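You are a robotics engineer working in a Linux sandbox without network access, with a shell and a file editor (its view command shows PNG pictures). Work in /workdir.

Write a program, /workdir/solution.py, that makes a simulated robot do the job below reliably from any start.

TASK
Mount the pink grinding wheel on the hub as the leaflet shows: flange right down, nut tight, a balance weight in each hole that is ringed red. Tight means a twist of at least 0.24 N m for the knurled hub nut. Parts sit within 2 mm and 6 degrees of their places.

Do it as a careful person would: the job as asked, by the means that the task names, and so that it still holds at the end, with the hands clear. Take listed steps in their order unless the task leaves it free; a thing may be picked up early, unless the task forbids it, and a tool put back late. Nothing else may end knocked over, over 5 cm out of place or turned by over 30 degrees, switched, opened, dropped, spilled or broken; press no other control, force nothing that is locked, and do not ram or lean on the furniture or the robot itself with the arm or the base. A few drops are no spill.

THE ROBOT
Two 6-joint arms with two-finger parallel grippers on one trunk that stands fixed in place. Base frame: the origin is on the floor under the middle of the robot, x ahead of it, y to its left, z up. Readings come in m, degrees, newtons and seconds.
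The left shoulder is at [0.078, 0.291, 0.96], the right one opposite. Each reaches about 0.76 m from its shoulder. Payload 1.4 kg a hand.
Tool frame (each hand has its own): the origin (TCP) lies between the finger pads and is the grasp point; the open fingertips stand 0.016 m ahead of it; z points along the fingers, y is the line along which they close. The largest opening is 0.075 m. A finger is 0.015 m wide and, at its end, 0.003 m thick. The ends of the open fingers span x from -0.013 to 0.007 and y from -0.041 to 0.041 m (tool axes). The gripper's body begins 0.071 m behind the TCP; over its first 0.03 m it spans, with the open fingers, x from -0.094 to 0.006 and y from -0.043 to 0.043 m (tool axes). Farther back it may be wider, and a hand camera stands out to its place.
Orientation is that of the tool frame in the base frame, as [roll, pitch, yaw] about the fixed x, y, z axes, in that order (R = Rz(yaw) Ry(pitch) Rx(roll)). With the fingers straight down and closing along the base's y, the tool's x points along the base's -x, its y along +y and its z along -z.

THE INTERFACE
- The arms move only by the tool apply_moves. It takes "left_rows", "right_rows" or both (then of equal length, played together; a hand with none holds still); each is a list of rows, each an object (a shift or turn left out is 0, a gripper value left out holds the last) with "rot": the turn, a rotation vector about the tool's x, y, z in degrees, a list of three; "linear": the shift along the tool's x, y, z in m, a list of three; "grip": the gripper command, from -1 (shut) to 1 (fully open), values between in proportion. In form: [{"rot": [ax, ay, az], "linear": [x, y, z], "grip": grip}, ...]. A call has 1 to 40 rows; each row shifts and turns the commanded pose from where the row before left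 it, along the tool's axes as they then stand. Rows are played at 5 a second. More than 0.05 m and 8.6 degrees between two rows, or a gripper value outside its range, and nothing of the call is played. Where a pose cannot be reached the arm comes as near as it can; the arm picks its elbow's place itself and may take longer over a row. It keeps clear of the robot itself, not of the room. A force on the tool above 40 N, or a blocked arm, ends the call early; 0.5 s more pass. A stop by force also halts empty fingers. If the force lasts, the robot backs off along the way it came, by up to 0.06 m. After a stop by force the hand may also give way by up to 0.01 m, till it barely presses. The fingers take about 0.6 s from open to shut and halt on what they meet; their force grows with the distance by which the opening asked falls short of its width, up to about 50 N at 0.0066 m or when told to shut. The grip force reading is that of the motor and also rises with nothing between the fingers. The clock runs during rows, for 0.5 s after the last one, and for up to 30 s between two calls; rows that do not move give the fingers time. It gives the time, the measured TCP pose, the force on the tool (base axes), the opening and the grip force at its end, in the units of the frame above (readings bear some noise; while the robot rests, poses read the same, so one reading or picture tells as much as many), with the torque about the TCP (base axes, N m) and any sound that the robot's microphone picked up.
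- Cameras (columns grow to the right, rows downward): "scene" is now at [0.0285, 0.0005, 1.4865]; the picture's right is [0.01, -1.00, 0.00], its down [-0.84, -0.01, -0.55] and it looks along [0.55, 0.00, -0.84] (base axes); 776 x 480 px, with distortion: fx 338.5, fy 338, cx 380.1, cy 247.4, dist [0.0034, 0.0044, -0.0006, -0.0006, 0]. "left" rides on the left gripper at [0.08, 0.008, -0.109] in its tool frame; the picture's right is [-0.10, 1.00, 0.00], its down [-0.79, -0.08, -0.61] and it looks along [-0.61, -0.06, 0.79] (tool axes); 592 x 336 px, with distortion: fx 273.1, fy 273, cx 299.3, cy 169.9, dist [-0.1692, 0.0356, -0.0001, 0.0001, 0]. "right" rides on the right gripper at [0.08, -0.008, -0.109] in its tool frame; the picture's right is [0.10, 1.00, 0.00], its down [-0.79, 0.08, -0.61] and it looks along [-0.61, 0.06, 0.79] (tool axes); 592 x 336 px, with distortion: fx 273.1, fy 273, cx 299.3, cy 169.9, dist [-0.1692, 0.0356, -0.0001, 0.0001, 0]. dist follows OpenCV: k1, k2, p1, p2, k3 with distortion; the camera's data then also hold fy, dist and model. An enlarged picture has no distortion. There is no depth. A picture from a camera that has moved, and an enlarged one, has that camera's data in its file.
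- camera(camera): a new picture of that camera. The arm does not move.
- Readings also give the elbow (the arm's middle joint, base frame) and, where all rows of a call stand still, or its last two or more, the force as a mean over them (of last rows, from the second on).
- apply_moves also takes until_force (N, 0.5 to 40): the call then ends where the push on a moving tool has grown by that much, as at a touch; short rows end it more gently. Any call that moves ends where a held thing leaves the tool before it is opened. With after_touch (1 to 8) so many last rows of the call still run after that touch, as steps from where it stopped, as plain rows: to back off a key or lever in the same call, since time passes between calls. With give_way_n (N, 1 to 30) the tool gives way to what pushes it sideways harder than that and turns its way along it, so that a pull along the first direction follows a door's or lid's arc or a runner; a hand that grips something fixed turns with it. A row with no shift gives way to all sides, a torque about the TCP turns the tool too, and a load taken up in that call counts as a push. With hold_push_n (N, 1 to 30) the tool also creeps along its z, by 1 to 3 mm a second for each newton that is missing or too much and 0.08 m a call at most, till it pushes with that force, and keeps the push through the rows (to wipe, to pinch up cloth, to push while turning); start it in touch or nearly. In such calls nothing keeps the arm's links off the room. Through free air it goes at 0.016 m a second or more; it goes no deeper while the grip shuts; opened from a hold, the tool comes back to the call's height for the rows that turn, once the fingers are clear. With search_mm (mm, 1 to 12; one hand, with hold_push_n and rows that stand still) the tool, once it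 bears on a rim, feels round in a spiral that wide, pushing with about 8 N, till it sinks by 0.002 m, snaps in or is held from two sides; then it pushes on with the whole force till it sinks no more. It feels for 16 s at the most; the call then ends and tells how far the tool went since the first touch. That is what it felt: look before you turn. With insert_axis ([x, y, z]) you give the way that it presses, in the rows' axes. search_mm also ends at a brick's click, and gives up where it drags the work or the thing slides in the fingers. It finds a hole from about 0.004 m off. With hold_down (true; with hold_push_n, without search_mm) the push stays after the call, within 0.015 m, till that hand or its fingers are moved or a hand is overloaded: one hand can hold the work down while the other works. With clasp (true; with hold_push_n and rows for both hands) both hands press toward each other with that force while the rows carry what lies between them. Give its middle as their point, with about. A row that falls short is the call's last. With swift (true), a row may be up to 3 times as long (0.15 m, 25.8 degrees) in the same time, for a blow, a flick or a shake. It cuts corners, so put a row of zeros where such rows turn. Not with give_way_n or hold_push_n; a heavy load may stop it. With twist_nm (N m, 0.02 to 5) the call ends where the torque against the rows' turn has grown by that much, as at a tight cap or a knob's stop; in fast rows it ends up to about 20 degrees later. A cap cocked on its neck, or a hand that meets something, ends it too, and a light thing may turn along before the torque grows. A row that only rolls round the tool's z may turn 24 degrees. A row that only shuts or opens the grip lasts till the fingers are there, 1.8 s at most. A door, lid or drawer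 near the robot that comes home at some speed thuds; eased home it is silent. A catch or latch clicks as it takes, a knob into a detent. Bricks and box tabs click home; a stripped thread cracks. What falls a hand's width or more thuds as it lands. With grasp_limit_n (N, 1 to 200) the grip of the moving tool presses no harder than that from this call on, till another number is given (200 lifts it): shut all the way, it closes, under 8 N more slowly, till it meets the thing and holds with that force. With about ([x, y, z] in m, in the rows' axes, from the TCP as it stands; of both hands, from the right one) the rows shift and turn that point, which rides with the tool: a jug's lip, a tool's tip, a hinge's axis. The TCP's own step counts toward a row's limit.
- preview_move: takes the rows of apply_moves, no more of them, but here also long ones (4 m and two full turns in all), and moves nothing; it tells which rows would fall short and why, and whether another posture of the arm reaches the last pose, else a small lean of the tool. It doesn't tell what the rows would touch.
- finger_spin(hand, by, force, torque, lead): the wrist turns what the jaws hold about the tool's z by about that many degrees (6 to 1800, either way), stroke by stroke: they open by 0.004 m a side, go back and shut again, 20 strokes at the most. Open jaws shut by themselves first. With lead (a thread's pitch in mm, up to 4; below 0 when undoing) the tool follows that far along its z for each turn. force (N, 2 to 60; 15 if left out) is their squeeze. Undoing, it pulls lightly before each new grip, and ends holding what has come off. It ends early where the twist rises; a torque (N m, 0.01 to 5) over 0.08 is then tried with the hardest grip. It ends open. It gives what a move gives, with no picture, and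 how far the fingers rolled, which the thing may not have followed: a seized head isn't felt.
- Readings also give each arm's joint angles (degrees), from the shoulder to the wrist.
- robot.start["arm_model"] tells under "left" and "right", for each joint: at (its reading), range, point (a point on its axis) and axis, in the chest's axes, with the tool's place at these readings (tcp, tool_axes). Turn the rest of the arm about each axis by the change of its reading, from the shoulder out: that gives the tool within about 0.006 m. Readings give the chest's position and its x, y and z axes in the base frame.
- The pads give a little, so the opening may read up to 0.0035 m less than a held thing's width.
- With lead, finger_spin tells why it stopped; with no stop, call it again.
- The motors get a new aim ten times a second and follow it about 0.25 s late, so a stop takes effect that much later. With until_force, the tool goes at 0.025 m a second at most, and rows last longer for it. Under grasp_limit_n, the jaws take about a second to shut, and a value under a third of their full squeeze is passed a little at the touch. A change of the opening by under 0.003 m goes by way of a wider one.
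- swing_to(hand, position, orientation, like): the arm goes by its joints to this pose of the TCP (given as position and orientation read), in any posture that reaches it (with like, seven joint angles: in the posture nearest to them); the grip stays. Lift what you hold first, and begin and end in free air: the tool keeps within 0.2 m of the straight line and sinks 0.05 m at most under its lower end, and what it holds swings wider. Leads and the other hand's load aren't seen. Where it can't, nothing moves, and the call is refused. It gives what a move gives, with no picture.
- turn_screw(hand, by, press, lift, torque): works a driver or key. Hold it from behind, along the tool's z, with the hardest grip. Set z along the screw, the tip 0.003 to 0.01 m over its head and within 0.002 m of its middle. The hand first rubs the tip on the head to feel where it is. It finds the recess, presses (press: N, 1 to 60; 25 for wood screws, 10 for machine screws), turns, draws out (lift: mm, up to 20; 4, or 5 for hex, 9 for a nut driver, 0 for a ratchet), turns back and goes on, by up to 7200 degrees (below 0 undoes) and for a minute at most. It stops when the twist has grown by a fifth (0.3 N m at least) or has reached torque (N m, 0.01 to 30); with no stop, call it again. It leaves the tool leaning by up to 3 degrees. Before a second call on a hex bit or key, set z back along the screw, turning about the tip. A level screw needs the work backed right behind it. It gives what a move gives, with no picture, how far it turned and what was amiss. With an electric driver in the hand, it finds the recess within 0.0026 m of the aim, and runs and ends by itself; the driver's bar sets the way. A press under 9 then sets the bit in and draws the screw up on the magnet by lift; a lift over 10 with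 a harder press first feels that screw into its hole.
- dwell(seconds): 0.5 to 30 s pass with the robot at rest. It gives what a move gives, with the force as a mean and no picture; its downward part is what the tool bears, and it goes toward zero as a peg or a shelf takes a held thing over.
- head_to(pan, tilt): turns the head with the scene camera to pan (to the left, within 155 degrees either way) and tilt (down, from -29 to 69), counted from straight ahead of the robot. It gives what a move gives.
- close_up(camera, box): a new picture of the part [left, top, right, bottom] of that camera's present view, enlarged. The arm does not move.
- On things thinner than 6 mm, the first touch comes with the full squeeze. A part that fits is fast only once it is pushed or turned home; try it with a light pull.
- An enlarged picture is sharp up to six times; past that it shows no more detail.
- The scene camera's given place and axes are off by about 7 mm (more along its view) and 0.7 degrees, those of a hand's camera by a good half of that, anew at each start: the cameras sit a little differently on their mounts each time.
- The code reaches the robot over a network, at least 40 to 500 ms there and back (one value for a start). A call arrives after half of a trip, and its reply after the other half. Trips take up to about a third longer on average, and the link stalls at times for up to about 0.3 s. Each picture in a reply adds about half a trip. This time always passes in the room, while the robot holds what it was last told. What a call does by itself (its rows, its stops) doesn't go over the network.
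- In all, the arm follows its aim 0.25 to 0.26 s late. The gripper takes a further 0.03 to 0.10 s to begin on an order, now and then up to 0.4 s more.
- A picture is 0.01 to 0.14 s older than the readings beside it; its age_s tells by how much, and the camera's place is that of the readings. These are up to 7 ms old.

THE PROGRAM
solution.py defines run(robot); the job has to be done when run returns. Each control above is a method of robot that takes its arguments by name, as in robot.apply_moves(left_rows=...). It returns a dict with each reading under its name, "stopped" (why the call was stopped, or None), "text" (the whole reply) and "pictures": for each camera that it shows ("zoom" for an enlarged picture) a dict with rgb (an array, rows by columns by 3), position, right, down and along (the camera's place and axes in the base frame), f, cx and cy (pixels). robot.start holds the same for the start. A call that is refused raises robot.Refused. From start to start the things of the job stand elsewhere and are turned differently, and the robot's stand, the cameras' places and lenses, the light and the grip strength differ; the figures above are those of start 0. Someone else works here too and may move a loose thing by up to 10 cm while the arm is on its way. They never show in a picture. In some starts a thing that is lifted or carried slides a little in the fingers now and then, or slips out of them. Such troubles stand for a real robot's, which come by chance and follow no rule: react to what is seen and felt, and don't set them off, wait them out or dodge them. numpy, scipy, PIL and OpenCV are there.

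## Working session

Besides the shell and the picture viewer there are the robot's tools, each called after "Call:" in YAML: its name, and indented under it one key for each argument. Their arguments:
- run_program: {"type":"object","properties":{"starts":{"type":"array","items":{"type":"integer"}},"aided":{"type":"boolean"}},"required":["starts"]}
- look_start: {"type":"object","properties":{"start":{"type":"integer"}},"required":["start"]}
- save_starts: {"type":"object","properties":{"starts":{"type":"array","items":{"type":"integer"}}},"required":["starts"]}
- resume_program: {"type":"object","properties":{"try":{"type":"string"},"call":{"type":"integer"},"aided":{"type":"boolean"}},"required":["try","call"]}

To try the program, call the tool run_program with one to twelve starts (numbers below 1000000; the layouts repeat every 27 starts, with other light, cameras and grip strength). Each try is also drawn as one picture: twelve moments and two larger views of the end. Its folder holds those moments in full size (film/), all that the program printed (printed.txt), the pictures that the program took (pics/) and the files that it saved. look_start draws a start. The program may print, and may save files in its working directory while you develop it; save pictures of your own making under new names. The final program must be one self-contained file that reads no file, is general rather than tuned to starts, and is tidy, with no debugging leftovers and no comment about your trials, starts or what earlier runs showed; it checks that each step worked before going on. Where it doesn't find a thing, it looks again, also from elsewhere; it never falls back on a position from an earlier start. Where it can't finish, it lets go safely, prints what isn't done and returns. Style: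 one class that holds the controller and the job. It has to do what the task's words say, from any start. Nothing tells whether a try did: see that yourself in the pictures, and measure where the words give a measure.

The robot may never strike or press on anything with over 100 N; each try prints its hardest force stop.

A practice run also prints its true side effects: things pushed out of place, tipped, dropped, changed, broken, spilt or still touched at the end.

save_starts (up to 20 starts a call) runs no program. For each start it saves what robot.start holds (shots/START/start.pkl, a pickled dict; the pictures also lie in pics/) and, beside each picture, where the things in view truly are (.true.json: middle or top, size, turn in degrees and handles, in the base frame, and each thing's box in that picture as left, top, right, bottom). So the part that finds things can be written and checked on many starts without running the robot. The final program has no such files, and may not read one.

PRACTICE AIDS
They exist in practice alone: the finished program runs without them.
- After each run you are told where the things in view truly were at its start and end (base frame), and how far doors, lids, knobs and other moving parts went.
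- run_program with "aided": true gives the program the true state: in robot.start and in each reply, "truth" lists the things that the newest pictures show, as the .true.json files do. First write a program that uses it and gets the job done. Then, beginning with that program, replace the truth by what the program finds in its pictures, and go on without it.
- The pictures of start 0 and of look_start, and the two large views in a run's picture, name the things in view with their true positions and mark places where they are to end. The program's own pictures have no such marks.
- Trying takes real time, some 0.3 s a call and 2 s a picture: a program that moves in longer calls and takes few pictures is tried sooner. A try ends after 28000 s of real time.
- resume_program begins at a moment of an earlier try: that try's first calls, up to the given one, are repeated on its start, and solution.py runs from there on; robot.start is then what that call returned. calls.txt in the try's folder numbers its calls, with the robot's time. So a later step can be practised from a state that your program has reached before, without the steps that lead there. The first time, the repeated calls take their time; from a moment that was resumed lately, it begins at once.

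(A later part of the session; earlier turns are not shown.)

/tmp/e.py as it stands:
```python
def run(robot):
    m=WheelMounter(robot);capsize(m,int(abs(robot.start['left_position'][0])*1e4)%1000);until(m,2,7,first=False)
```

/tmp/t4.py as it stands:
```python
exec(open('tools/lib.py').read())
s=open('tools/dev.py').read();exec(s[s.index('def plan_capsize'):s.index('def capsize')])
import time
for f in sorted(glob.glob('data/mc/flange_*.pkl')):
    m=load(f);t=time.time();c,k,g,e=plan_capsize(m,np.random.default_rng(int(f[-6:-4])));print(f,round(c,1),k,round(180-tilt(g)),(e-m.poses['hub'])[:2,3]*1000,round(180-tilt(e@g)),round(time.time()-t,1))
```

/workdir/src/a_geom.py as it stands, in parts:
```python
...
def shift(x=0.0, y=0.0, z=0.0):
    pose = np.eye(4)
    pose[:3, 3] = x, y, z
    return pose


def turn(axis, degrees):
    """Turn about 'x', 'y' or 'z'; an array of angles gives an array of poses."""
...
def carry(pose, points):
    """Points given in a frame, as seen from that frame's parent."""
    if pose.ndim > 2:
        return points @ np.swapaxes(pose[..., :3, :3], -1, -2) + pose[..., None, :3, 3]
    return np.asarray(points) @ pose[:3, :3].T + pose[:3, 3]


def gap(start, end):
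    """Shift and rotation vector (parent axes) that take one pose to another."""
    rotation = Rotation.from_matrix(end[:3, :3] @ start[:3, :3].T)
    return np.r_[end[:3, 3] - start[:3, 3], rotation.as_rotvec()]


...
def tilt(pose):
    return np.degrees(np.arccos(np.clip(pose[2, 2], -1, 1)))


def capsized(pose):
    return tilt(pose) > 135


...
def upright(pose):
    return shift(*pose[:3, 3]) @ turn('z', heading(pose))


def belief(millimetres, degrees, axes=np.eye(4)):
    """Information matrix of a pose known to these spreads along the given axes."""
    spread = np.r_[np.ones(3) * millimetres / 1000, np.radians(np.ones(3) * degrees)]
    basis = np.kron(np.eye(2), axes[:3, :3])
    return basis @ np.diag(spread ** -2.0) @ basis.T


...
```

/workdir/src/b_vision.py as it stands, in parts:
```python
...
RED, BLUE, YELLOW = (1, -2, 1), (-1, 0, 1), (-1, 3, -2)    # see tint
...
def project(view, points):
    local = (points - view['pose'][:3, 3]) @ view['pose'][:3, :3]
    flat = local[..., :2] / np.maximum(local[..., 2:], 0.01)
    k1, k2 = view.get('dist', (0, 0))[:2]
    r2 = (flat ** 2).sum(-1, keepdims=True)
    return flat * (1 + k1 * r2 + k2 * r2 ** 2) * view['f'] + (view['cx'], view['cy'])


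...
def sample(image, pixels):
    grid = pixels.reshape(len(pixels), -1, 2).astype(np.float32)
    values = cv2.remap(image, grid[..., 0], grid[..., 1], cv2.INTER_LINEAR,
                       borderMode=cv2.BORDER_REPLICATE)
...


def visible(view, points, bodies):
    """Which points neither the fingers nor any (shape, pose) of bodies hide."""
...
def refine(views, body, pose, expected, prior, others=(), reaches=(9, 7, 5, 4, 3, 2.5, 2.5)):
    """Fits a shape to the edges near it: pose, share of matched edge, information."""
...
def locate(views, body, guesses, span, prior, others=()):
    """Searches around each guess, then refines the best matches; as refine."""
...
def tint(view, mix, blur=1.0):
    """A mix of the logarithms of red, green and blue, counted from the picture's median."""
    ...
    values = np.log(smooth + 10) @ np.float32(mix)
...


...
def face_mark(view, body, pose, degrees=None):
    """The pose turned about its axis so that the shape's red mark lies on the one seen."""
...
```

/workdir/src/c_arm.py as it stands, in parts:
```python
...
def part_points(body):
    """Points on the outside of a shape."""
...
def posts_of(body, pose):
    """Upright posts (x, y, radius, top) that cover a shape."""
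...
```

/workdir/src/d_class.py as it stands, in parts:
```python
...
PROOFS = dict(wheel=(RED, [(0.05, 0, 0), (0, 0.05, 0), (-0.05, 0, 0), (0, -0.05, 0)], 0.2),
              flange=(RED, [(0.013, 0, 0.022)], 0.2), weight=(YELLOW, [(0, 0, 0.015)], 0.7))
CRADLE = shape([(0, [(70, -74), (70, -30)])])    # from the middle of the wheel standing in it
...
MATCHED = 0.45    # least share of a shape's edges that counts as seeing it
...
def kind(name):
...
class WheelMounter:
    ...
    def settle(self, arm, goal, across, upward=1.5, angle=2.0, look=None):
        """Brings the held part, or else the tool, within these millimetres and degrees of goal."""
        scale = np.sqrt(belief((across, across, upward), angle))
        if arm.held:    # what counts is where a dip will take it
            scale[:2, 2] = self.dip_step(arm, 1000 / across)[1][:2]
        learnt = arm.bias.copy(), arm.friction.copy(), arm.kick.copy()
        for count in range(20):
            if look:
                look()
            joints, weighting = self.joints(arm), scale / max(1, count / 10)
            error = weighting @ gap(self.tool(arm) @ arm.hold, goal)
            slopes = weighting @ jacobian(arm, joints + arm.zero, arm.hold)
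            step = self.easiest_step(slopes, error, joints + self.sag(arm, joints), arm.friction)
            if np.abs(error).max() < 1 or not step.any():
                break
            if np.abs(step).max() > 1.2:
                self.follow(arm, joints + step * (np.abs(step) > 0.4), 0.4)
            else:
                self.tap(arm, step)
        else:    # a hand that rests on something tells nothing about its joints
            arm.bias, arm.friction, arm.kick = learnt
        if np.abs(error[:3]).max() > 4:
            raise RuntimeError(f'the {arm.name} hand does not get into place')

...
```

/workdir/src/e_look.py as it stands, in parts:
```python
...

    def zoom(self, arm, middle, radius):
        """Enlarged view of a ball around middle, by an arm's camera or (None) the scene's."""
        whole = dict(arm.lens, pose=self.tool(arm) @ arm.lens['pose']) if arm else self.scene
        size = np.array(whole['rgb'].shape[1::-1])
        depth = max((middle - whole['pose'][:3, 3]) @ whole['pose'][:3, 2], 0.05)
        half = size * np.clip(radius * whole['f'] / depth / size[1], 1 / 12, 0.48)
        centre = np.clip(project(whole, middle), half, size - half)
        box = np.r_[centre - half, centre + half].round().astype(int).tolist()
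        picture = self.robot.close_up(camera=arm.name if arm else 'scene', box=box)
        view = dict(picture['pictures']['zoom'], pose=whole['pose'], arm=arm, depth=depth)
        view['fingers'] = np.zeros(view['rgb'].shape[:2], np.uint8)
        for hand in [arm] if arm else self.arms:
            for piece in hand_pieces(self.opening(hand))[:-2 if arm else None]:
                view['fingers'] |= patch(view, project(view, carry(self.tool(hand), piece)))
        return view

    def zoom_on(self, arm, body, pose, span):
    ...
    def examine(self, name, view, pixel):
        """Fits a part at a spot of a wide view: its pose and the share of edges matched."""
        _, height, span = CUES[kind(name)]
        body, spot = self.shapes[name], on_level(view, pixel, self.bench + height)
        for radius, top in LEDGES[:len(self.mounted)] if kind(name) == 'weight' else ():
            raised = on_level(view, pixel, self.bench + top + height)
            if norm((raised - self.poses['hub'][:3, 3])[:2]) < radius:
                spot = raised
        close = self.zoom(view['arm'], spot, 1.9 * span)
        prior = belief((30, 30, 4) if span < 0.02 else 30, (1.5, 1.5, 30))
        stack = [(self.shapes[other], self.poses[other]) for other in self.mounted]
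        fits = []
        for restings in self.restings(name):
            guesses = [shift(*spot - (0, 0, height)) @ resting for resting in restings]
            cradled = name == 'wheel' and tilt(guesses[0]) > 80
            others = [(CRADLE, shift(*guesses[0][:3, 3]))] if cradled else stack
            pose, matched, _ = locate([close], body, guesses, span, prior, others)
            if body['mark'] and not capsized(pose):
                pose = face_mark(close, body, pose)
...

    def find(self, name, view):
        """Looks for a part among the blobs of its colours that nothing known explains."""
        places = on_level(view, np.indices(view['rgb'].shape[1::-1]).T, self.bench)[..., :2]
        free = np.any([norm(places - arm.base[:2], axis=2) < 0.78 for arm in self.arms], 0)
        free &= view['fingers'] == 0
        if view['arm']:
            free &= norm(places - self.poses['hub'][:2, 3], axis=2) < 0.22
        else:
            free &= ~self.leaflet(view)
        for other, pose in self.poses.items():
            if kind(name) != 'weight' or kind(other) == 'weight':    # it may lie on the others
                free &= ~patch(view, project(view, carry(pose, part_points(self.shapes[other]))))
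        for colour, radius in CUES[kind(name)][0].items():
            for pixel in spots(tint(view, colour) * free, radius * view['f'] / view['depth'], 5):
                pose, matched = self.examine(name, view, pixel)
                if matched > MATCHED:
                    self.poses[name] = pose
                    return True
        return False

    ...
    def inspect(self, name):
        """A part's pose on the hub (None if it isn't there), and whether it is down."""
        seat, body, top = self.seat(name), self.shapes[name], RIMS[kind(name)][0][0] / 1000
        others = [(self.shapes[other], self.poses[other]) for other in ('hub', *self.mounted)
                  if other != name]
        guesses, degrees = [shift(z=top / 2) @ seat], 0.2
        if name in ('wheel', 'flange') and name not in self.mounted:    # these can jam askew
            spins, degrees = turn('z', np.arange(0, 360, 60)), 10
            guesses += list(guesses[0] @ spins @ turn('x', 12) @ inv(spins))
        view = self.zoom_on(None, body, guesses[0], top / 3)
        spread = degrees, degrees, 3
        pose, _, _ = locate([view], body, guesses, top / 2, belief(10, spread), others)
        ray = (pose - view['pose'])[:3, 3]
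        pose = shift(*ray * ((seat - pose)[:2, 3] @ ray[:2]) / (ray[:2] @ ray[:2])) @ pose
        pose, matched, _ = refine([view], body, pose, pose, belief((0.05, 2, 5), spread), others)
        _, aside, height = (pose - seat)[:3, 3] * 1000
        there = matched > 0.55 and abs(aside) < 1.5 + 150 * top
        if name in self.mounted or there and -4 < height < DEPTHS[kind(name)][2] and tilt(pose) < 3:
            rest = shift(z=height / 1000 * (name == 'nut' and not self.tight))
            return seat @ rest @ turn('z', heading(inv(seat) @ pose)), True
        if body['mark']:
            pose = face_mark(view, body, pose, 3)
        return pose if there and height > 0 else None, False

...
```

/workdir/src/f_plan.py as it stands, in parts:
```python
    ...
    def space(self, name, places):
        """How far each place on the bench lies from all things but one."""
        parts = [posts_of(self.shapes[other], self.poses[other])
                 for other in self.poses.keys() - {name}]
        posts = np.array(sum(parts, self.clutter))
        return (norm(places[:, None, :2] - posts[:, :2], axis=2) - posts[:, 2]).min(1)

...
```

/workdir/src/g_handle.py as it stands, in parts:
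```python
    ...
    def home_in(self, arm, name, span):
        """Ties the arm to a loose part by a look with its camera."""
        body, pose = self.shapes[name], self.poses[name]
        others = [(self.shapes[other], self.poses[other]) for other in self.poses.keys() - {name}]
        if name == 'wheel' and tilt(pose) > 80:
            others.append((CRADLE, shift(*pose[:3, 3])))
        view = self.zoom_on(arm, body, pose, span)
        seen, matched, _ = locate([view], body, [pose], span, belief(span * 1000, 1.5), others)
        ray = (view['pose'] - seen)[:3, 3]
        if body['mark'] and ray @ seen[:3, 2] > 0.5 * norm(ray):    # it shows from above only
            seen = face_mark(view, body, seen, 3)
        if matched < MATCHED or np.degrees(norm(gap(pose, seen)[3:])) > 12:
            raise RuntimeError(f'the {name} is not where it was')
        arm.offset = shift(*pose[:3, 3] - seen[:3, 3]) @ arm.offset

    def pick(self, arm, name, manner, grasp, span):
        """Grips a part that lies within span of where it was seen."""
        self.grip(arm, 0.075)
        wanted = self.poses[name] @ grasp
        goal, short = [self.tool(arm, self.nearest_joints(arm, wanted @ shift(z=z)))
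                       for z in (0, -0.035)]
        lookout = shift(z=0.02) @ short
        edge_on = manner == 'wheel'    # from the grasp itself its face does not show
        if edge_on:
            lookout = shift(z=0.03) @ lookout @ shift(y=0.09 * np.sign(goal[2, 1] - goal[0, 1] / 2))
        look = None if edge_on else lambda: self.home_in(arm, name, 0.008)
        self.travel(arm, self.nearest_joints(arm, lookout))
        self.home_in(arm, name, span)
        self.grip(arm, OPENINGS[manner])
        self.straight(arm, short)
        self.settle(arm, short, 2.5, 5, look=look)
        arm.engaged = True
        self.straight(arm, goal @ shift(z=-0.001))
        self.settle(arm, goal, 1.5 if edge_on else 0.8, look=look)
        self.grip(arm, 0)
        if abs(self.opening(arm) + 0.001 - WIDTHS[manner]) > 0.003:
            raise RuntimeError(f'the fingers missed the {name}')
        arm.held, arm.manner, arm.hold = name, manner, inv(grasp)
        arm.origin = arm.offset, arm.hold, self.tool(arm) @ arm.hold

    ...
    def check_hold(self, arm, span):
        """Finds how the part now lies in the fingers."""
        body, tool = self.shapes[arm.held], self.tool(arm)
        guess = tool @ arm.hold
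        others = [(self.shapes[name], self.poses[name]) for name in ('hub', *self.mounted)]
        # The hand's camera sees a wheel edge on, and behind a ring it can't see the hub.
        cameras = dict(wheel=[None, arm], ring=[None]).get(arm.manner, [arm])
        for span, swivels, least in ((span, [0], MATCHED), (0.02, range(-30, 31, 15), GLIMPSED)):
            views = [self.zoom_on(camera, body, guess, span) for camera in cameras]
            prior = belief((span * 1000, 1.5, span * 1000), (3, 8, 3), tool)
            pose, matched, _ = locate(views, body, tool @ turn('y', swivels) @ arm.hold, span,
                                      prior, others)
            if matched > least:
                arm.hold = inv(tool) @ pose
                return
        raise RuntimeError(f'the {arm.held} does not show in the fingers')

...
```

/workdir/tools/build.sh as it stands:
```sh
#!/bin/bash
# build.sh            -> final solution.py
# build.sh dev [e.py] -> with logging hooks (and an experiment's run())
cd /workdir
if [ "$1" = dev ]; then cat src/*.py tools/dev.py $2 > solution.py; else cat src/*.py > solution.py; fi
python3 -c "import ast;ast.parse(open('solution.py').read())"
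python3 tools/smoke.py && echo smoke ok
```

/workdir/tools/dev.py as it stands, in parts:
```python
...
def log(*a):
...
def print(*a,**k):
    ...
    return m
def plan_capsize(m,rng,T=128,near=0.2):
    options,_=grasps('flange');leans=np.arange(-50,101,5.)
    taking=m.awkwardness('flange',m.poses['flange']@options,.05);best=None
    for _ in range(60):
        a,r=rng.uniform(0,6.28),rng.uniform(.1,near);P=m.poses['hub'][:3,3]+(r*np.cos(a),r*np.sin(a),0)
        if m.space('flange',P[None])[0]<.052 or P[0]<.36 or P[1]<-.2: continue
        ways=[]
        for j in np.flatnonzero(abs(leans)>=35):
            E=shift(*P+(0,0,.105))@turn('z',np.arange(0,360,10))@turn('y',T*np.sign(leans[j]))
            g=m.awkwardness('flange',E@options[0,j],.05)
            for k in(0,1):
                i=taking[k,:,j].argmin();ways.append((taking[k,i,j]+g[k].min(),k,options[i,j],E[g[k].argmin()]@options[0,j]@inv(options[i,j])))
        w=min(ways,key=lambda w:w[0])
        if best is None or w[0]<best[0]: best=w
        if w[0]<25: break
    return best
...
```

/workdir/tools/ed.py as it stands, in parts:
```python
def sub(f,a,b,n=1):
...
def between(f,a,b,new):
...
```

View /tmp/m.png

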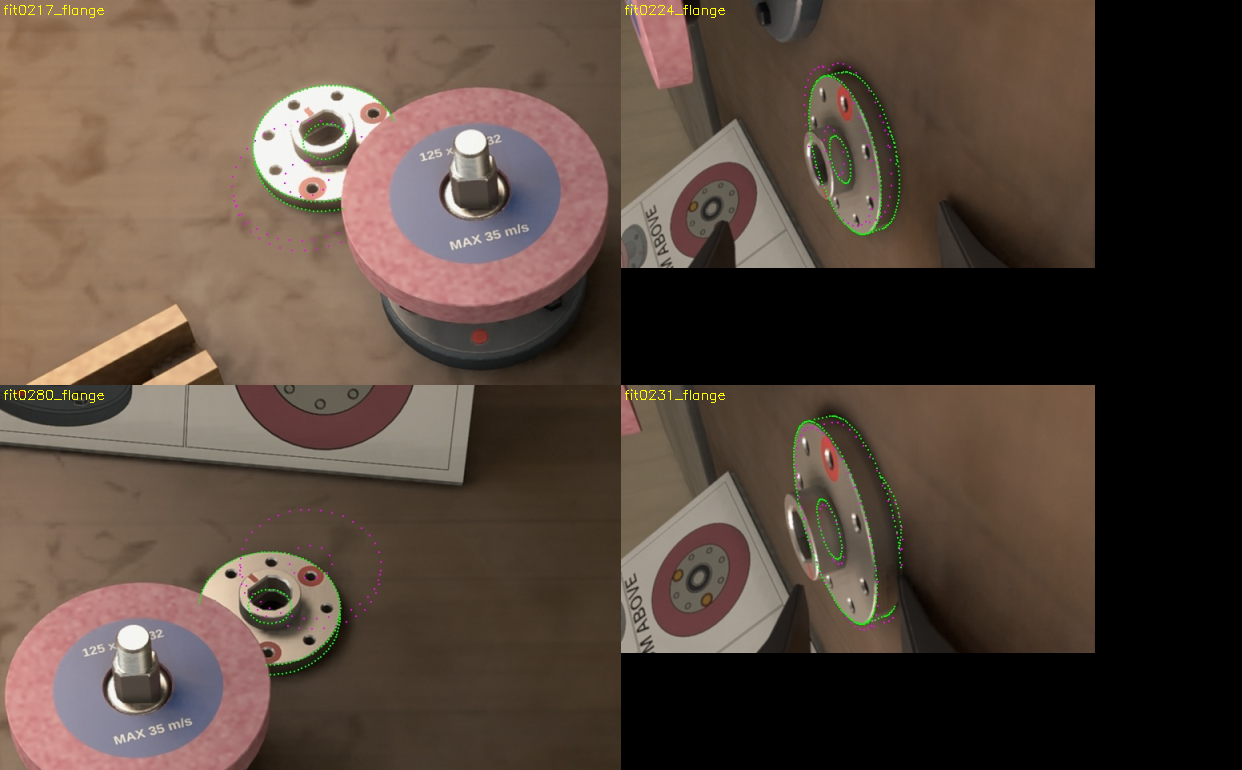

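```bash
cd /workdir && cat > /tmp/p.py <<'EOF'
exec(open('tools/ed.py').read())
sub('d_class.py',"""              flange=(RED, [(0.013, 0, 0.022)], 0.2), weight=(YELLOW, [(0, 0, 0.015)], 0.7))""","""              weight=(YELLOW, [(0, 0, 0.015)], 0.7))""")
between('e_look.py',"        stack = [(self.shapes[other], self.poses[other]) for other in self.mounted]","    def find(self",'''        stack, fits = self.bodies(['hub', *self.mounted] if self.mounted else []), []
        for restings in self.restings(name):
            guesses = [shift(*spot - (0, 0, height)) @ resting for resting in restings]
            cradled = name == 'wheel' and tilt(guesses[0]) > 80
            others = [(CRADLE, shift(*guesses[0][:3, 3]))] if cradled else stack
            pose, matched, _ = locate([close], body, guesses, span, prior, others)
            if capsized(pose):    # so few edges are easily matched by chance
                matched *= 0.8
            elif body['mark']:
                pose = face_mark(close, body, pose)
                pose, matched, _ = refine([close], body, pose, upright(pose), prior, others)
            if kind(name) in PROOFS:
                colour, points, strength = PROOFS[kind(name)]
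                shown = sample(tint(close, colour, 3), project(close, carry(pose, points)))
                matched *= np.clip(np.median(shown) / strength, 0, 1)
            fits.append((pose, matched))
            if matched > 0.7:
                break
        pose, matched = max(fits, key=lambda fit: fit[1])
        hidden = visible(close, carry(pose, part_points(body)), stack).mean() < 0.4
        if name == 'flange' and not capsized(pose):
            hidden = not boss_shows(close, pose, stack)
        return None if hidden or matched < MATCHED else pose

''')
sub('e_look.py','''"""Fits a part at a spot of a wide view: its pose and the share of edges matched."""''','''"""The pose of a part at a spot of a wide view; None unless it shows there clearly."""''')
sub('e_look.py',"""                pose, matched = self.examine(name, view, pixel)
                if matched > MATCHED:
""","""                pose = self.examine(name, view, pixel)
                if pose is not None:
""")
sub('e_look.py','''    def zoom(self, arm, middle''','''    def bodies(self, names, without=None):
        return [(self.shapes[name], self.poses[name]) for name in names if name != without]

    def zoom(self, arm, middle''')
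sub('e_look.py',"""        others = [(self.shapes[other], self.poses[other]) for other in ('hub', *self.mounted)
                  if other != name]
""","""        others = self.bodies(['hub', *self.mounted], name)
""")
open('src/b_vision.py','a').write('''

def boss_shows(view, pose, others):
    """Whether the top of the flange's boss, which bears its mark, is in plain view."""
    ray = (view['pose'] - pose)[:3, 3]
    edge = carry(pose @ turn('z', np.arange(0, 360, 30)), [(0.017, 0, 0.022)])[:, 0]
    return ray @ pose[:3, 2] > 0.5 * norm(ray) and visible(view, edge, others).all()
''')
between('g_handle.py',"        others = [(self.shapes[other], self.poses[other]) for other in self.poses.keys() - {name}]","    def pick",'''        others = self.bodies(self.poses, name)
        if name == 'wheel' and tilt(pose) > 80:
            others.append((CRADLE, shift(*pose[:3, 3])))
        view = self.zoom_on(arm, body, pose, span)
        seen, matched, _ = locate([view], body, [pose], span, belief(span * 1000, 1.5), others)
        correction = shift(*(pose - seen)[:3, 3])
        view['pose'], seen = correction @ view['pose'], correction @ seen
        if name == 'flange' and boss_shows(view, seen, others):
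            seen = face_mark(view, body, seen, 3)
        if matched < MATCHED or np.degrees(norm(gap(pose, seen)[3:])) > 12:
            raise RuntimeError(f'the {name} is not where it was')
        arm.offset = correction @ arm.offset

''')
sub('g_handle.py',"others = [(self.shapes[name], self.poses[name]) for name in ('hub', *self.mounted)]","others = self.bodies(['hub', *self.mounted])")
sub('f_plan.py',"""        parts = [posts_of(self.shapes[other], self.poses[other])
                 for other in self.poses.keys() - {name}]
""","""        parts = [posts_of(body, pose) for body, pose in self.bodies(self.poses, name)]
""")
sub('d_class.py',"""        for count in range(20):
            if look:
                look()
""","""        first = inv(arm.offset) @ goal
        for count in range(20):
            if look:
                look()
            if norm((inv(arm.offset) @ goal - first)[:3, 3]) > 0.02:
                raise RuntimeError(f'the work moves away from the {arm.name} hand')
""")
EOF
python3 /tmp/p.py; awk 'length>100' src/*; tail -c 200 src/b_vision.py | cat -A | tail -3; head -3 src/c_arm.py | cat -A
python3 - <<'EOF'
import re,glob,numpy as np
# largest drift of the looks within one settle, in past logged runs
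out=[]
for f in glob.glob('/workdir/runs/07[0-2]_*/log.txt'):
    L=open(f).read().split('\n')
    for i,l in enumerate(L):
        m=re.match(r'\[(\d+) .*settle (\d+) calls',l)
        if not m: continue
        n,k=int(m[1]),int(m[2]);D={};mx=0
        for x in L[max(0,i-150):i]:
            q=re.match(r'\[(\d+) t.*fit (\w+) q (\S+) d \[([^\]]*)\]',x)
            if q and int(q[1])>n-k and float(q[3])>.45: D.setdefault(q[2],[]).append(np.array(q[4].split(),float)[:3])
        key='hub' if 'hub' in D else 'x' if 'x' in D else next(iter(D),None)
        if key: out.append((np.linalg.norm(np.cumsum(D[key],0),axis=1).max().round(1),key,f.split('/')[-2],n))
print(len(out),sorted(out)[-12:])
EOF
```

```text
 (view['pose'] - pose)[:3, 3]$
    edge = carry(pose @ turn('z', np.arange(0, 360, 30)), [(0.017, 0, 0.022)])[:, 0]$
    return ray @ pose[:3, 2] > 0.5 * norm(ray) and visible(view, edge, others).all()$
$
# ---------------------------------------------------------------- arm geometry$
# Joints, in degrees: swing, shoulder, elbow, wrist pitch, wrist yaw, roll.$
1143 [(np.float64(8.8), 'x', '070_start121', 417), (np.float64(8.9), 'x', '070_start124', 440), (np.float64(9.1), 'x', '072_start146', 452), (np.float64(9.4), 'x', '070_start123', 250), (np.float64(9.5), 'x', '071_start132', 253), (np.float64(9.6), 'x', '071_start125', 713), (np.float64(11.0), 'x', '072_start142', 231), (np.float64(11.4), 'x', '072_start139', 211), (np.float64(12.1), 'x', '070_start121', 275), (np.float64(12.3), 'x', '072_start143', 288), (np.float64(13.4), 'x', '070_start115', 808), (np.float64(22.2), 'x', '070_start123', 459)]
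```

```bash
cd /workdir && sed -i 's/first)\[:3, 3\]) > 0.02:/first)[:3, 3]) > 0.025:/' src/d_class.py && sed -i 's/def plan_capsize(m,rng,T=128/def plan_capsize(m,rng,T=113/; s/E=shift(\*P+(0,0,.105))/E=shift(*P+(0,0,.056))/' tools/dev.py && python3 /tmp/t4.py | awk '{printf "%s:%s ", substr($1,16,2),$2}'; python3 tools/m.py /tmp/m.png 3 0.55 $(for s in 7 9 12 19 23 4; do n=$(grep -m2 SURVEY runs/076_start$s/log.txt | tail -1 | sed 's/^\[\([0-9]*\) .*/\1/'); ls runs/076_start$s/pics/*scene.png | sed -n 3p; done)
```

```text
00:397.8 01:318.1 02:379.1 03:307.0 04:308.2 05:312.4 06:315.7 07:307.0 08:321.2 09:133.4 10:314.4 11:327.7 12:309.4 13:309.2 14:308.7 16:308.9 17:315.5 18:306.3 19:308.7 20:309.5 21:327.1 22:310.2 23:313.4 24:311.7 25:309.7 26:396.4 
```

```bash
cd /workdir && sed -i 's/E=shift(\*P+(0,0,.056))/E=shift(*P+(0,0,.065))/' tools/dev.py && python3 /tmp/t4.py | awk '{printf "%s:%s ", substr($1,16,2),$2}'; tools/build.sh dev /tmp/e.py
```

```text
00:97.6 01:17.8 02:79.0 03:8.8 04:7.9 05:12.5 06:16.8 07:8.1 08:21.4 09:22.0 10:17.0 11:27.5 12:9.2 13:12.2 14:9.2 16:10.7 17:22.4 18:8.6 19:14.7 20:12.1 21:28.1 22:11.2 23:13.6 24:11.5 25:14.8 26:96.9 smoke ok
```

Call:
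run_program:
  starts: [3,5,7,9,12,13,16,18,20,22,24,26]

```text
start 3: the program ran to its end; ended at 585 s after 501 calls; force stops 2, the hardest at 40 N; side effects: none; picture: runs/077_start3/film.png
truly, at the start (base frame, m): pink grinding wheel middle [0.438, 0.369, 0.814], turned -112.0 degrees; wheel flange middle [0.492, -0.018, 0.751], turned -120.0 degrees; balance weight middle [0.405, 0.004, 0.751], turned 131.0 degrees; balance weight middle [0.475, -0.126, 0.751], turned 36.0 degrees; knurled hub nut middle [0.267, 0.153, 0.748], turned -83.0 degrees; wheel cradle middle [0.438, 0.369, 0.762], turned -112.0 degrees; small beech block middle [0.392, -0.06, 0.751], turned -90.0 degrees; leaflet middle [0.669, 0.239, 0.873], turned -91.0 degrees
truly, at the end (base frame, m): pink grinding wheel middle [0.452, 0.15, 0.81], turned 13.0 degrees; wheel flange middle [0.452, 0.15, 0.829], turned -90.0 degrees; balance weight middle [0.424, 0.002, 0.746], turned 85.0 degrees; balance weight middle [0.475, -0.126, 0.751], turned 36.0 degrees; knurled hub nut middle [0.267, 0.153, 0.748], turned -83.0 degrees; leaflet middle [0.669, 0.239, 0.873], turned -91.0 degrees; wheel cradle middle [0.439, 0.369, 0.762], turned -112.0 degrees; small beech block middle [0.394, -0.067, 0.751], turned -89.0 degrees
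['wheel']

start 5: the program ran to its end; ended at 338 s after 263 calls; force stops 0; side effects: none; picture: runs/077_start5/film.png
truly, at the start (base frame, m): pink grinding wheel middle [0.606, 0.159, 0.814], turned -73.0 degrees; wheel flange middle [0.539, -0.114, 0.751], turned -28.0 degrees; balance weight middle [0.371, -0.088, 0.751], turned 144.0 degrees; balance weight middle [0.373, -0.127, 0.751], turned -151.0 degrees; knurled hub nut middle [0.44, -0.014, 0.748], turned -127.0 degrees; small beech block middle [0.442, -0.16, 0.751], turned -90.0 degrees; wheel cradle middle [0.606, 0.159, 0.762], turned -73.0 degrees
truly, at the end (base frame, m): pink grinding wheel middle [0.502, 0.05, 0.81], turned -21.0 degrees; wheel flange middle [0.502, 0.05, 0.829], turned -89.0 degrees; balance weight middle [0.371, -0.088, 0.751], turned 144.0 degrees; balance weight middle [0.373, -0.127, 0.751], turned -151.0 degrees; knurled hub nut middle [0.44, -0.014, 0.748], turned -127.0 degrees
['wheel', 'flange']

start 7: the program ran to its end; ended at 387 s after 285 calls; force stops 0; side effects: none; picture: runs/077_start7/film.png
truly, at the start (base frame, m): pink grinding wheel middle [0.488, 0.24, 0.814], turned -64.0 degrees; wheel flange middle [0.579, -0.084, 0.751], turned -170.0 degrees; balance weight middle [0.385, -0.164, 0.751], turned 35.0 degrees; balance weight middle [0.457, -0.226, 0.751], turned 114.0 degrees; knurled hub nut middle [0.439, 0.124, 0.748], turned -27.0 degrees; wheel cradle middle [0.488, 0.24, 0.762], turned -64.0 degrees; bronze cage cover middle [0.602, 0.525, 0.757], turned -90.0 degrees; ribbed beech block middle [0.602, 0.525, 0.747], turned -90.0 degrees; small beech block middle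 [0.442, -0.16, 0.751], turned -90.0 degrees; steel roller middle [0.588, 0.624, 0.761], turned -90.0 degrees
truly, at the end (base frame, m): pink grinding wheel middle [0.502, 0.05, 0.81], turned -67.0 degrees; wheel flange middle [0.502, 0.05, 0.829], turned -90.0 degrees; balance weight middle [0.385, -0.164, 0.751], turned 35.0 degrees; balance weight middle [0.457, -0.226, 0.751], turned 114.0 degrees; knurled hub nut middle [0.439, 0.124, 0.748], turned -27.0 degrees
['wheel', 'flange']

start 9: the program ran to its end; ended at 492 s after 329 calls; force stops 0; side effects: none; picture: runs/077_start9/film.png
truly, at the start (base frame, m): pink grinding wheel middle [0.529, 0.245, 0.814], turned -116.0 degrees; wheel flange middle [0.596, -0.147, 0.751], turned 77.0 degrees; balance weight middle [0.36, -0.128, 0.751], turned 48.0 degrees; balance weight middle [0.382, -0.191, 0.751], turned -119.0 degrees; knurled hub nut middle [0.454, -0.071, 0.748], turned -172.0 degrees; small beech block middle [0.442, -0.16, 0.751], turned -90.0 degrees; wheel cradle middle [0.529, 0.245, 0.762], turned -116.0 degrees
truly, at the end (base frame, m): pink grinding wheel middle [0.502, 0.05, 0.81], turned 130.0 degrees; wheel flange middle [0.502, 0.05, 0.829], turned -90.0 degrees; balance weight middle [0.36, -0.128, 0.751], turned 48.0 degrees; balance weight middle [0.382, -0.191, 0.751], turned -119.0 degrees; knurled hub nut middle [0.454, -0.071, 0.748], turned -172.0 degrees
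['wheel', 'flange']

start 12: the program ran to its end; ended at 494 s after 522 calls; force stops 0; side effects: none; picture: runs/077_start12/film.png
truly, at the start (base frame, m): pink grinding wheel middle [0.561, 0.197, 0.814], turned -106.0 degrees; wheel flange middle [0.542, -0.151, 0.751], turned 163.0 degrees; balance weight middle [0.336, -0.059, 0.751], turned 176.0 degrees; balance weight middle [0.42, -0.224, 0.751], turned 115.0 degrees; knurled hub nut middle [0.329, -0.037, 0.748], turned -75.0 degrees; small beech block middle [0.442, -0.16, 0.751], turned -90.0 degrees; wheel cradle middle [0.561, 0.197, 0.762], turned -106.0 degrees
truly, at the end (base frame, m): pink grinding wheel middle [0.502, 0.05, 0.81], turned -155.0 degrees; wheel flange middle [0.544, 0.113, 0.778], turned 169.0 degrees; balance weight middle [0.336, -0.059, 0.751], turned 176.0 degrees; balance weight middle [0.42, -0.224, 0.751], turned 115.0 degrees; knurled hub nut middle [0.329, -0.037, 0.748], turned -75.0 degrees
['wheel']

start 13: the program ran to its end; ended at 380 s after 273 calls; force stops 0; side effects: none; picture: runs/077_start13/film.png
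truly, at the start (base frame, m): pink grinding wheel middle [0.416, 0.332, 0.814], turned -117.0 degrees; wheel flange middle [0.554, -0.006, 0.751], turned -45.0 degrees; balance weight middle [0.299, 0.0, 0.751], turned 98.0 degrees; balance weight middle [0.327, -0.109, 0.751], turned -15.0 degrees; knurled hub nut middle [0.302, 0.065, 0.748], turned -109.0 degrees; small beech block middle [0.392, -0.06, 0.751], turned -90.0 degrees; wheel cradle middle [0.416, 0.332, 0.762], turned -117.0 degrees
truly, at the end (base frame, m): pink grinding wheel middle [0.452, 0.15, 0.81], turned 125.0 degrees; wheel flange middle [0.452, 0.15, 0.829], turned -90.0 degrees; balance weight middle [0.299, 0.0, 0.751], turned 98.0 degrees; balance weight middle [0.327, -0.109, 0.751], turned -15.0 degrees; knurled hub nut middle [0.302, 0.065, 0.748], turned -109.0 degrees; wheel cradle middle [0.415, 0.332, 0.762], turned -117.0 degrees
['wheel', 'flange']

start 16: the program ran to its end; ended at 386 s after 289 calls; force stops 0; side effects: none; picture: runs/077_start16/film.png
truly, at the start (base frame, m): pink grinding wheel middle [0.409, 0.233, 0.814], turned -56.0 degrees; wheel flange middle [0.56, -0.164, 0.751], turned -30.0 degrees; balance weight middle [0.386, -0.127, 0.751], turned -74.0 degrees; balance weight middle [0.417, -0.224, 0.751], turned 64.0 degrees; knurled hub nut middle [0.39, -0.004, 0.748], turned 168.0 degrees; small beech block middle [0.442, -0.16, 0.751], turned -90.0 degrees; wheel cradle middle [0.409, 0.233, 0.762], turned -56.0 degrees
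truly, at the end (base frame, m): pink grinding wheel middle [0.502, 0.05, 0.81], turned -72.0 degrees; wheel flange middle [0.502, 0.05, 0.829], turned -89.0 degrees; balance weight middle [0.386, -0.127, 0.751], turned -74.0 degrees; balance weight middle [0.417, -0.224, 0.751], turned 64.0 degrees; knurled hub nut middle [0.39, -0.004, 0.748], turned 168.0 degrees
['wheel', 'flange']

start 18: the program ran to its end; ended at 393 s after 291 calls; force stops 0; side effects: none; picture: runs/077_start18/film.png
truly, at the start (base frame, m): pink grinding wheel middle [0.524, 0.221, 0.814], turned -59.0 degrees; wheel flange middle [0.61, -0.131, 0.751], turned -90.0 degrees; balance weight middle [0.421, -0.092, 0.751], turned -9.0 degrees; balance weight middle [0.398, -0.206, 0.751], turned -166.0 degrees; knurled hub nut middle [0.401, -0.013, 0.748], turned 166.0 degrees; wheel cradle middle [0.524, 0.221, 0.762], turned -59.0 degrees; small beech block middle [0.442, -0.16, 0.751], turned -90.0 degrees
truly, at the end (base frame, m): pink grinding wheel middle [0.502, 0.05, 0.81], turned -61.0 degrees; wheel flange middle [0.502, 0.05, 0.829], turned -90.0 degrees; balance weight middle [0.421, -0.092, 0.751], turned -9.0 degrees; balance weight middle [0.398, -0.206, 0.751], turned -166.0 degrees; knurled hub nut middle [0.401, -0.013, 0.748], turned 166.0 degrees
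['wheel', 'flange']

start 20: the program ran to its end; ended at 493 s after 457 calls; force stops 0; side effects: none; picture: runs/077_start20/film.png
truly, at the start (base frame, m): pink grinding wheel middle [0.405, 0.193, 0.814], turned -98.0 degrees; wheel flange middle [0.537, -0.095, 0.751], turned 130.0 degrees; balance weight middle [0.442, -0.084, 0.751], turned 130.0 degrees; balance weight middle [0.343, -0.153, 0.751], turned 61.0 degrees; knurled hub nut middle [0.37, 0.028, 0.748], turned 177.0 degrees; wheel cradle middle [0.405, 0.193, 0.762], turned -98.0 degrees; small beech block middle [0.442, -0.16, 0.751], turned -90.0 degrees
truly, at the end (base frame, m): pink grinding wheel middle [0.502, 0.05, 0.81], turned -81.0 degrees; wheel flange middle [0.603, -0.044, 0.751], turned 50.0 degrees; balance weight middle [0.442, -0.084, 0.751], turned 130.0 degrees; balance weight middle [0.343, -0.153, 0.751], turned 61.0 degrees; knurled hub nut middle [0.37, 0.028, 0.748], turned 177.0 degrees
['wheel']

start 22: the program ran to its end; ended at 316 s after 251 calls; force stops 0; side effects: none; picture: runs/077_start22/film.png
truly, at the start (base frame, m): pink grinding wheel middle [0.526, 0.368, 0.814], turned -71.0 degrees; wheel flange middle [0.561, 0.007, 0.751], turned -85.0 degrees; balance weight middle [0.354, -0.057, 0.751], turned 1.0 degrees; balance weight middle [0.354, -0.091, 0.751], turned -35.0 degrees; knurled hub nut middle [0.375, 0.169, 0.748], turned 138.0 degrees; wheel cradle middle [0.526, 0.368, 0.762], turned -71.0 degrees; small beech block middle [0.442, -0.06, 0.751], turned -90.0 degrees
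truly, at the end (base frame, m): pink grinding wheel middle [0.502, 0.15, 0.81], turned 95.0 degrees; wheel flange middle [0.502, 0.15, 0.829], turned -89.0 degrees; balance weight middle [0.354, -0.057, 0.751], turned 1.0 degrees; balance weight middle [0.354, -0.091, 0.751], turned -35.0 degrees; knurled hub nut middle [0.375, 0.169, 0.748], turned 138.0 degrees
['wheel', 'flange']

start 24: the program ran to its end; ended at 549 s after 337 calls; force stops 0; side effects: none; picture: runs/077_start24/film.png
truly, at the start (base frame, m): pink grinding wheel middle [0.482, 0.25, 0.814], turned -128.0 degrees; wheel flange middle [0.61, -0.052, 0.751], turned 64.0 degrees; balance weight middle [0.394, -0.102, 0.751], turned -173.0 degrees; balance weight middle [0.431, -0.206, 0.751], turned 54.0 degrees; knurled hub nut middle [0.437, -0.024, 0.748], turned -134.0 degrees; wheel cradle middle [0.482, 0.25, 0.762], turned -128.0 degrees; small beech block middle [0.492, -0.11, 0.751], turned -90.0 degrees
truly, at the end (base frame, m): pink grinding wheel middle [0.552, 0.1, 0.81], turned -22.0 degrees; wheel flange middle [0.552, 0.1, 0.829], turned -91.0 degrees; balance weight middle [0.394, -0.102, 0.751], turned -173.0 degrees; balance weight middle [0.431, -0.206, 0.751], turned 54.0 degrees; knurled hub nut middle [0.437, -0.024, 0.748], turned -134.0 degrees
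['wheel', 'flange']

start 26: the program ran to its end; ended at 482 s after 416 calls; force stops 0; side effects: none; picture: runs/077_start26/film.png
truly, at the start (base frame, m): pink grinding wheel middle [0.412, 0.234, 0.814], turned -100.0 degrees; wheel flange middle [0.606, -0.024, 0.751], turned -9.0 degrees; balance weight middle [0.456, -0.044, 0.751], turned 53.0 degrees; balance weight middle [0.404, -0.109, 0.751], turned -25.0 degrees; knurled hub nut middle [0.421, 0.035, 0.748], turned 109.0 degrees; wheel cradle middle [0.412, 0.234, 0.762], turned -100.0 degrees; small beech block middle [0.492, -0.11, 0.751], turned -90.0 degrees
truly, at the end (base frame, m): pink grinding wheel middle [0.552, 0.1, 0.81], turned 143.0 degrees; wheel flange middle [0.599, 0.214, 0.778], turned -157.0 degrees; balance weight middle [0.456, -0.044, 0.751], turned 53.0 degrees; balance weight middle [0.404, -0.109, 0.751], turned -25.0 degrees; knurled hub nut middle [0.421, 0.035, 0.748], turned 109.0 degrees
['wheel']
```

```bash
cd /workdir; for s in 3 5 7 9 12 13 16 18 20 22 24 26; do echo "== $s"; grep -E "PROBLEM|HARNESS|PLAN flange|STOPPED|heard" runs/077_start$s/log.txt | sed 's/ t[0-9.]*\]/]/' | cut -c1-62 | tail -n +2 | tr '\n' '|'; echo; done
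```

```text
== 3
[193] PROBLEM the left hand does not get into place|[220]   STOPPED at [ 55.3  44.2 121.1 -55.3   6.4 -76.1] F [3.|[222]   STOPPED at [ 55.2  44.1 121.1 -55.2   6.3 -76.1] F [4.|[223] PROBLEM the right arm was stopped in row 15 (right hand)|[349] PLAN flange 5.0 left lean 135 [-67.  49.  97.  27. -44. |[372]   STOPPED at [ 39.9  45.5 111.2  62.8  48.3  50.9] F [-0|[374]   STOPPED at [ 39.7  45.8 111.2  62.6  48.3  50.7] F [0.|[375] PROBLEM something is under the flange|[394] PLAN flange 5.4 right lean 130 [ 48.  36. 149. -53.  -8.|[429] PLAN flange 1.1 left lean 20 [  5.   9. 152.  -0. -12. -|
== 5
[174] PLAN flange 0.8 left lean 20 [-10.  27. 124.  11.  13.  |[177] PROBLEM the flange is not where it was|[188] PLAN flange 7.1 left lean 15 [-25.  32. 115.  16.   4.  |
== 7
[160] PLAN flange 4.4 right lean 115 [ 16.  64.  92. -35. -32.|[195] PLAN flange 3.6 left lean 20 [-14.  28. 121.  33.  21. 1|
== 9
[155] PLAN flange 4.6 right lean 115 [  0.  64.  85.  -0. -59.|[158] PROBLEM the flange is not where it was|[174] PLAN flange 4.2 right lean 115 [ -1.  57. 109. -40. -38.|[209] PLAN flange 1.4 left lean 20 [ -6.  37. 106.  29. -20. -|
== 12
[200] PROBLEM the flange is nowhere to be seen|[264] PROBLEM the flange is nowhere to be seen|[328] PROBLEM the flange is nowhere to be seen|[392] PROBLEM the flange is nowhere to be seen|[457] PROBLEM the flange is nowhere to be seen|[522] PROBLEM the flange is nowhere to be seen|
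== 13
[141] PLAN flange 15.6 left lean 120 [ 10.  63.  87.  -9.  50.|[180] PLAN flange 5.7 left lean 45 [-42.  71.  50.  28. -27. -|
== 16
[163] PLAN flange 5.9 left lean 120 [ -1.  59. 101. -38.  17. |[204] PLAN flange 2.1 left lean 20 [-53.  62.  57.  64. -19. -|
== 18
[180] PLAN flange 6.6 left lean 115 [ 11.  48. 120.  12.  66. |[214] PLAN flange 1.6 left lean 20 [-52.  58.  67.  48.  20.  |
== 20
[154] PLAN flange 6.3 right lean 120 [  6.  57. 100. -24. -47.|[157] PROBLEM the flange is not where it was|[217] PROBLEM there is no safe way to turn the flange over|[277] PROBLEM there is no safe way to turn the flange over|[337] PROBLEM there is no safe way to turn the flange over|[397] PROBLEM there is no safe way to turn the flange over|[457] PROBLEM there is no safe way to turn the flange over|
== 22
[152] PLAN flange 12.4 left lean 115 [30. 64. 87. 65. 61. 37.]|[181] PLAN flange 3.0 right lean 45 [ 20.  55.  81.  -2. -11. |
== 24
[47] TEXT apply_moves ['heard: thud', 'stopped in row 9 (left |[47]   STOPPED at [-36.1  42.   73.5  -4.4 -11.1   0.5] F [-6.|[48] HARNESS the flange slipped out of the fingers|[62] PLAN flange 7.1 left lean 55 [-32.  66.  68. -12.   1.   |[119]   STOPPED at [ 53.5  44.6  95.8 -48.5  36.4  57.7] F [-1|[120] PROBLEM the wheel slipped out of the fingers|[215] PLAN flange 5.6 right lean 115 [ 36.  63.  90. -17. -54.|[250] PLAN flange 3.6 right lean 45 [ 14.  64.  65.   8. -13. |
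== 26
[183] PLAN flange 4.8 left lean 125 [  4.  55.  83.  19.  53. |[186] PROBLEM the flange is not where it was|[224] PLAN flange 4.8 left lean 125 [  4.  54.  85.  17.  52. |[227] PROBLEM the flange is not where it was|[269] PLAN flange 4.8 left lean 125 [  4.  55.  84.  19.  53. |[272] PROBLEM the flange is not where it was|[309] PLAN flange 4.8 left lean 125 [  4.  55.  83.  20.  53. |[312] PROBLEM the flange is not where it was|[350] PLAN flange 4.8 left lean 125 [  4.  54.  85.  18.  53. |[353] PROBLEM the flange is not where it was|[416] PROBLEM the flange is nowhere to be seen|
```

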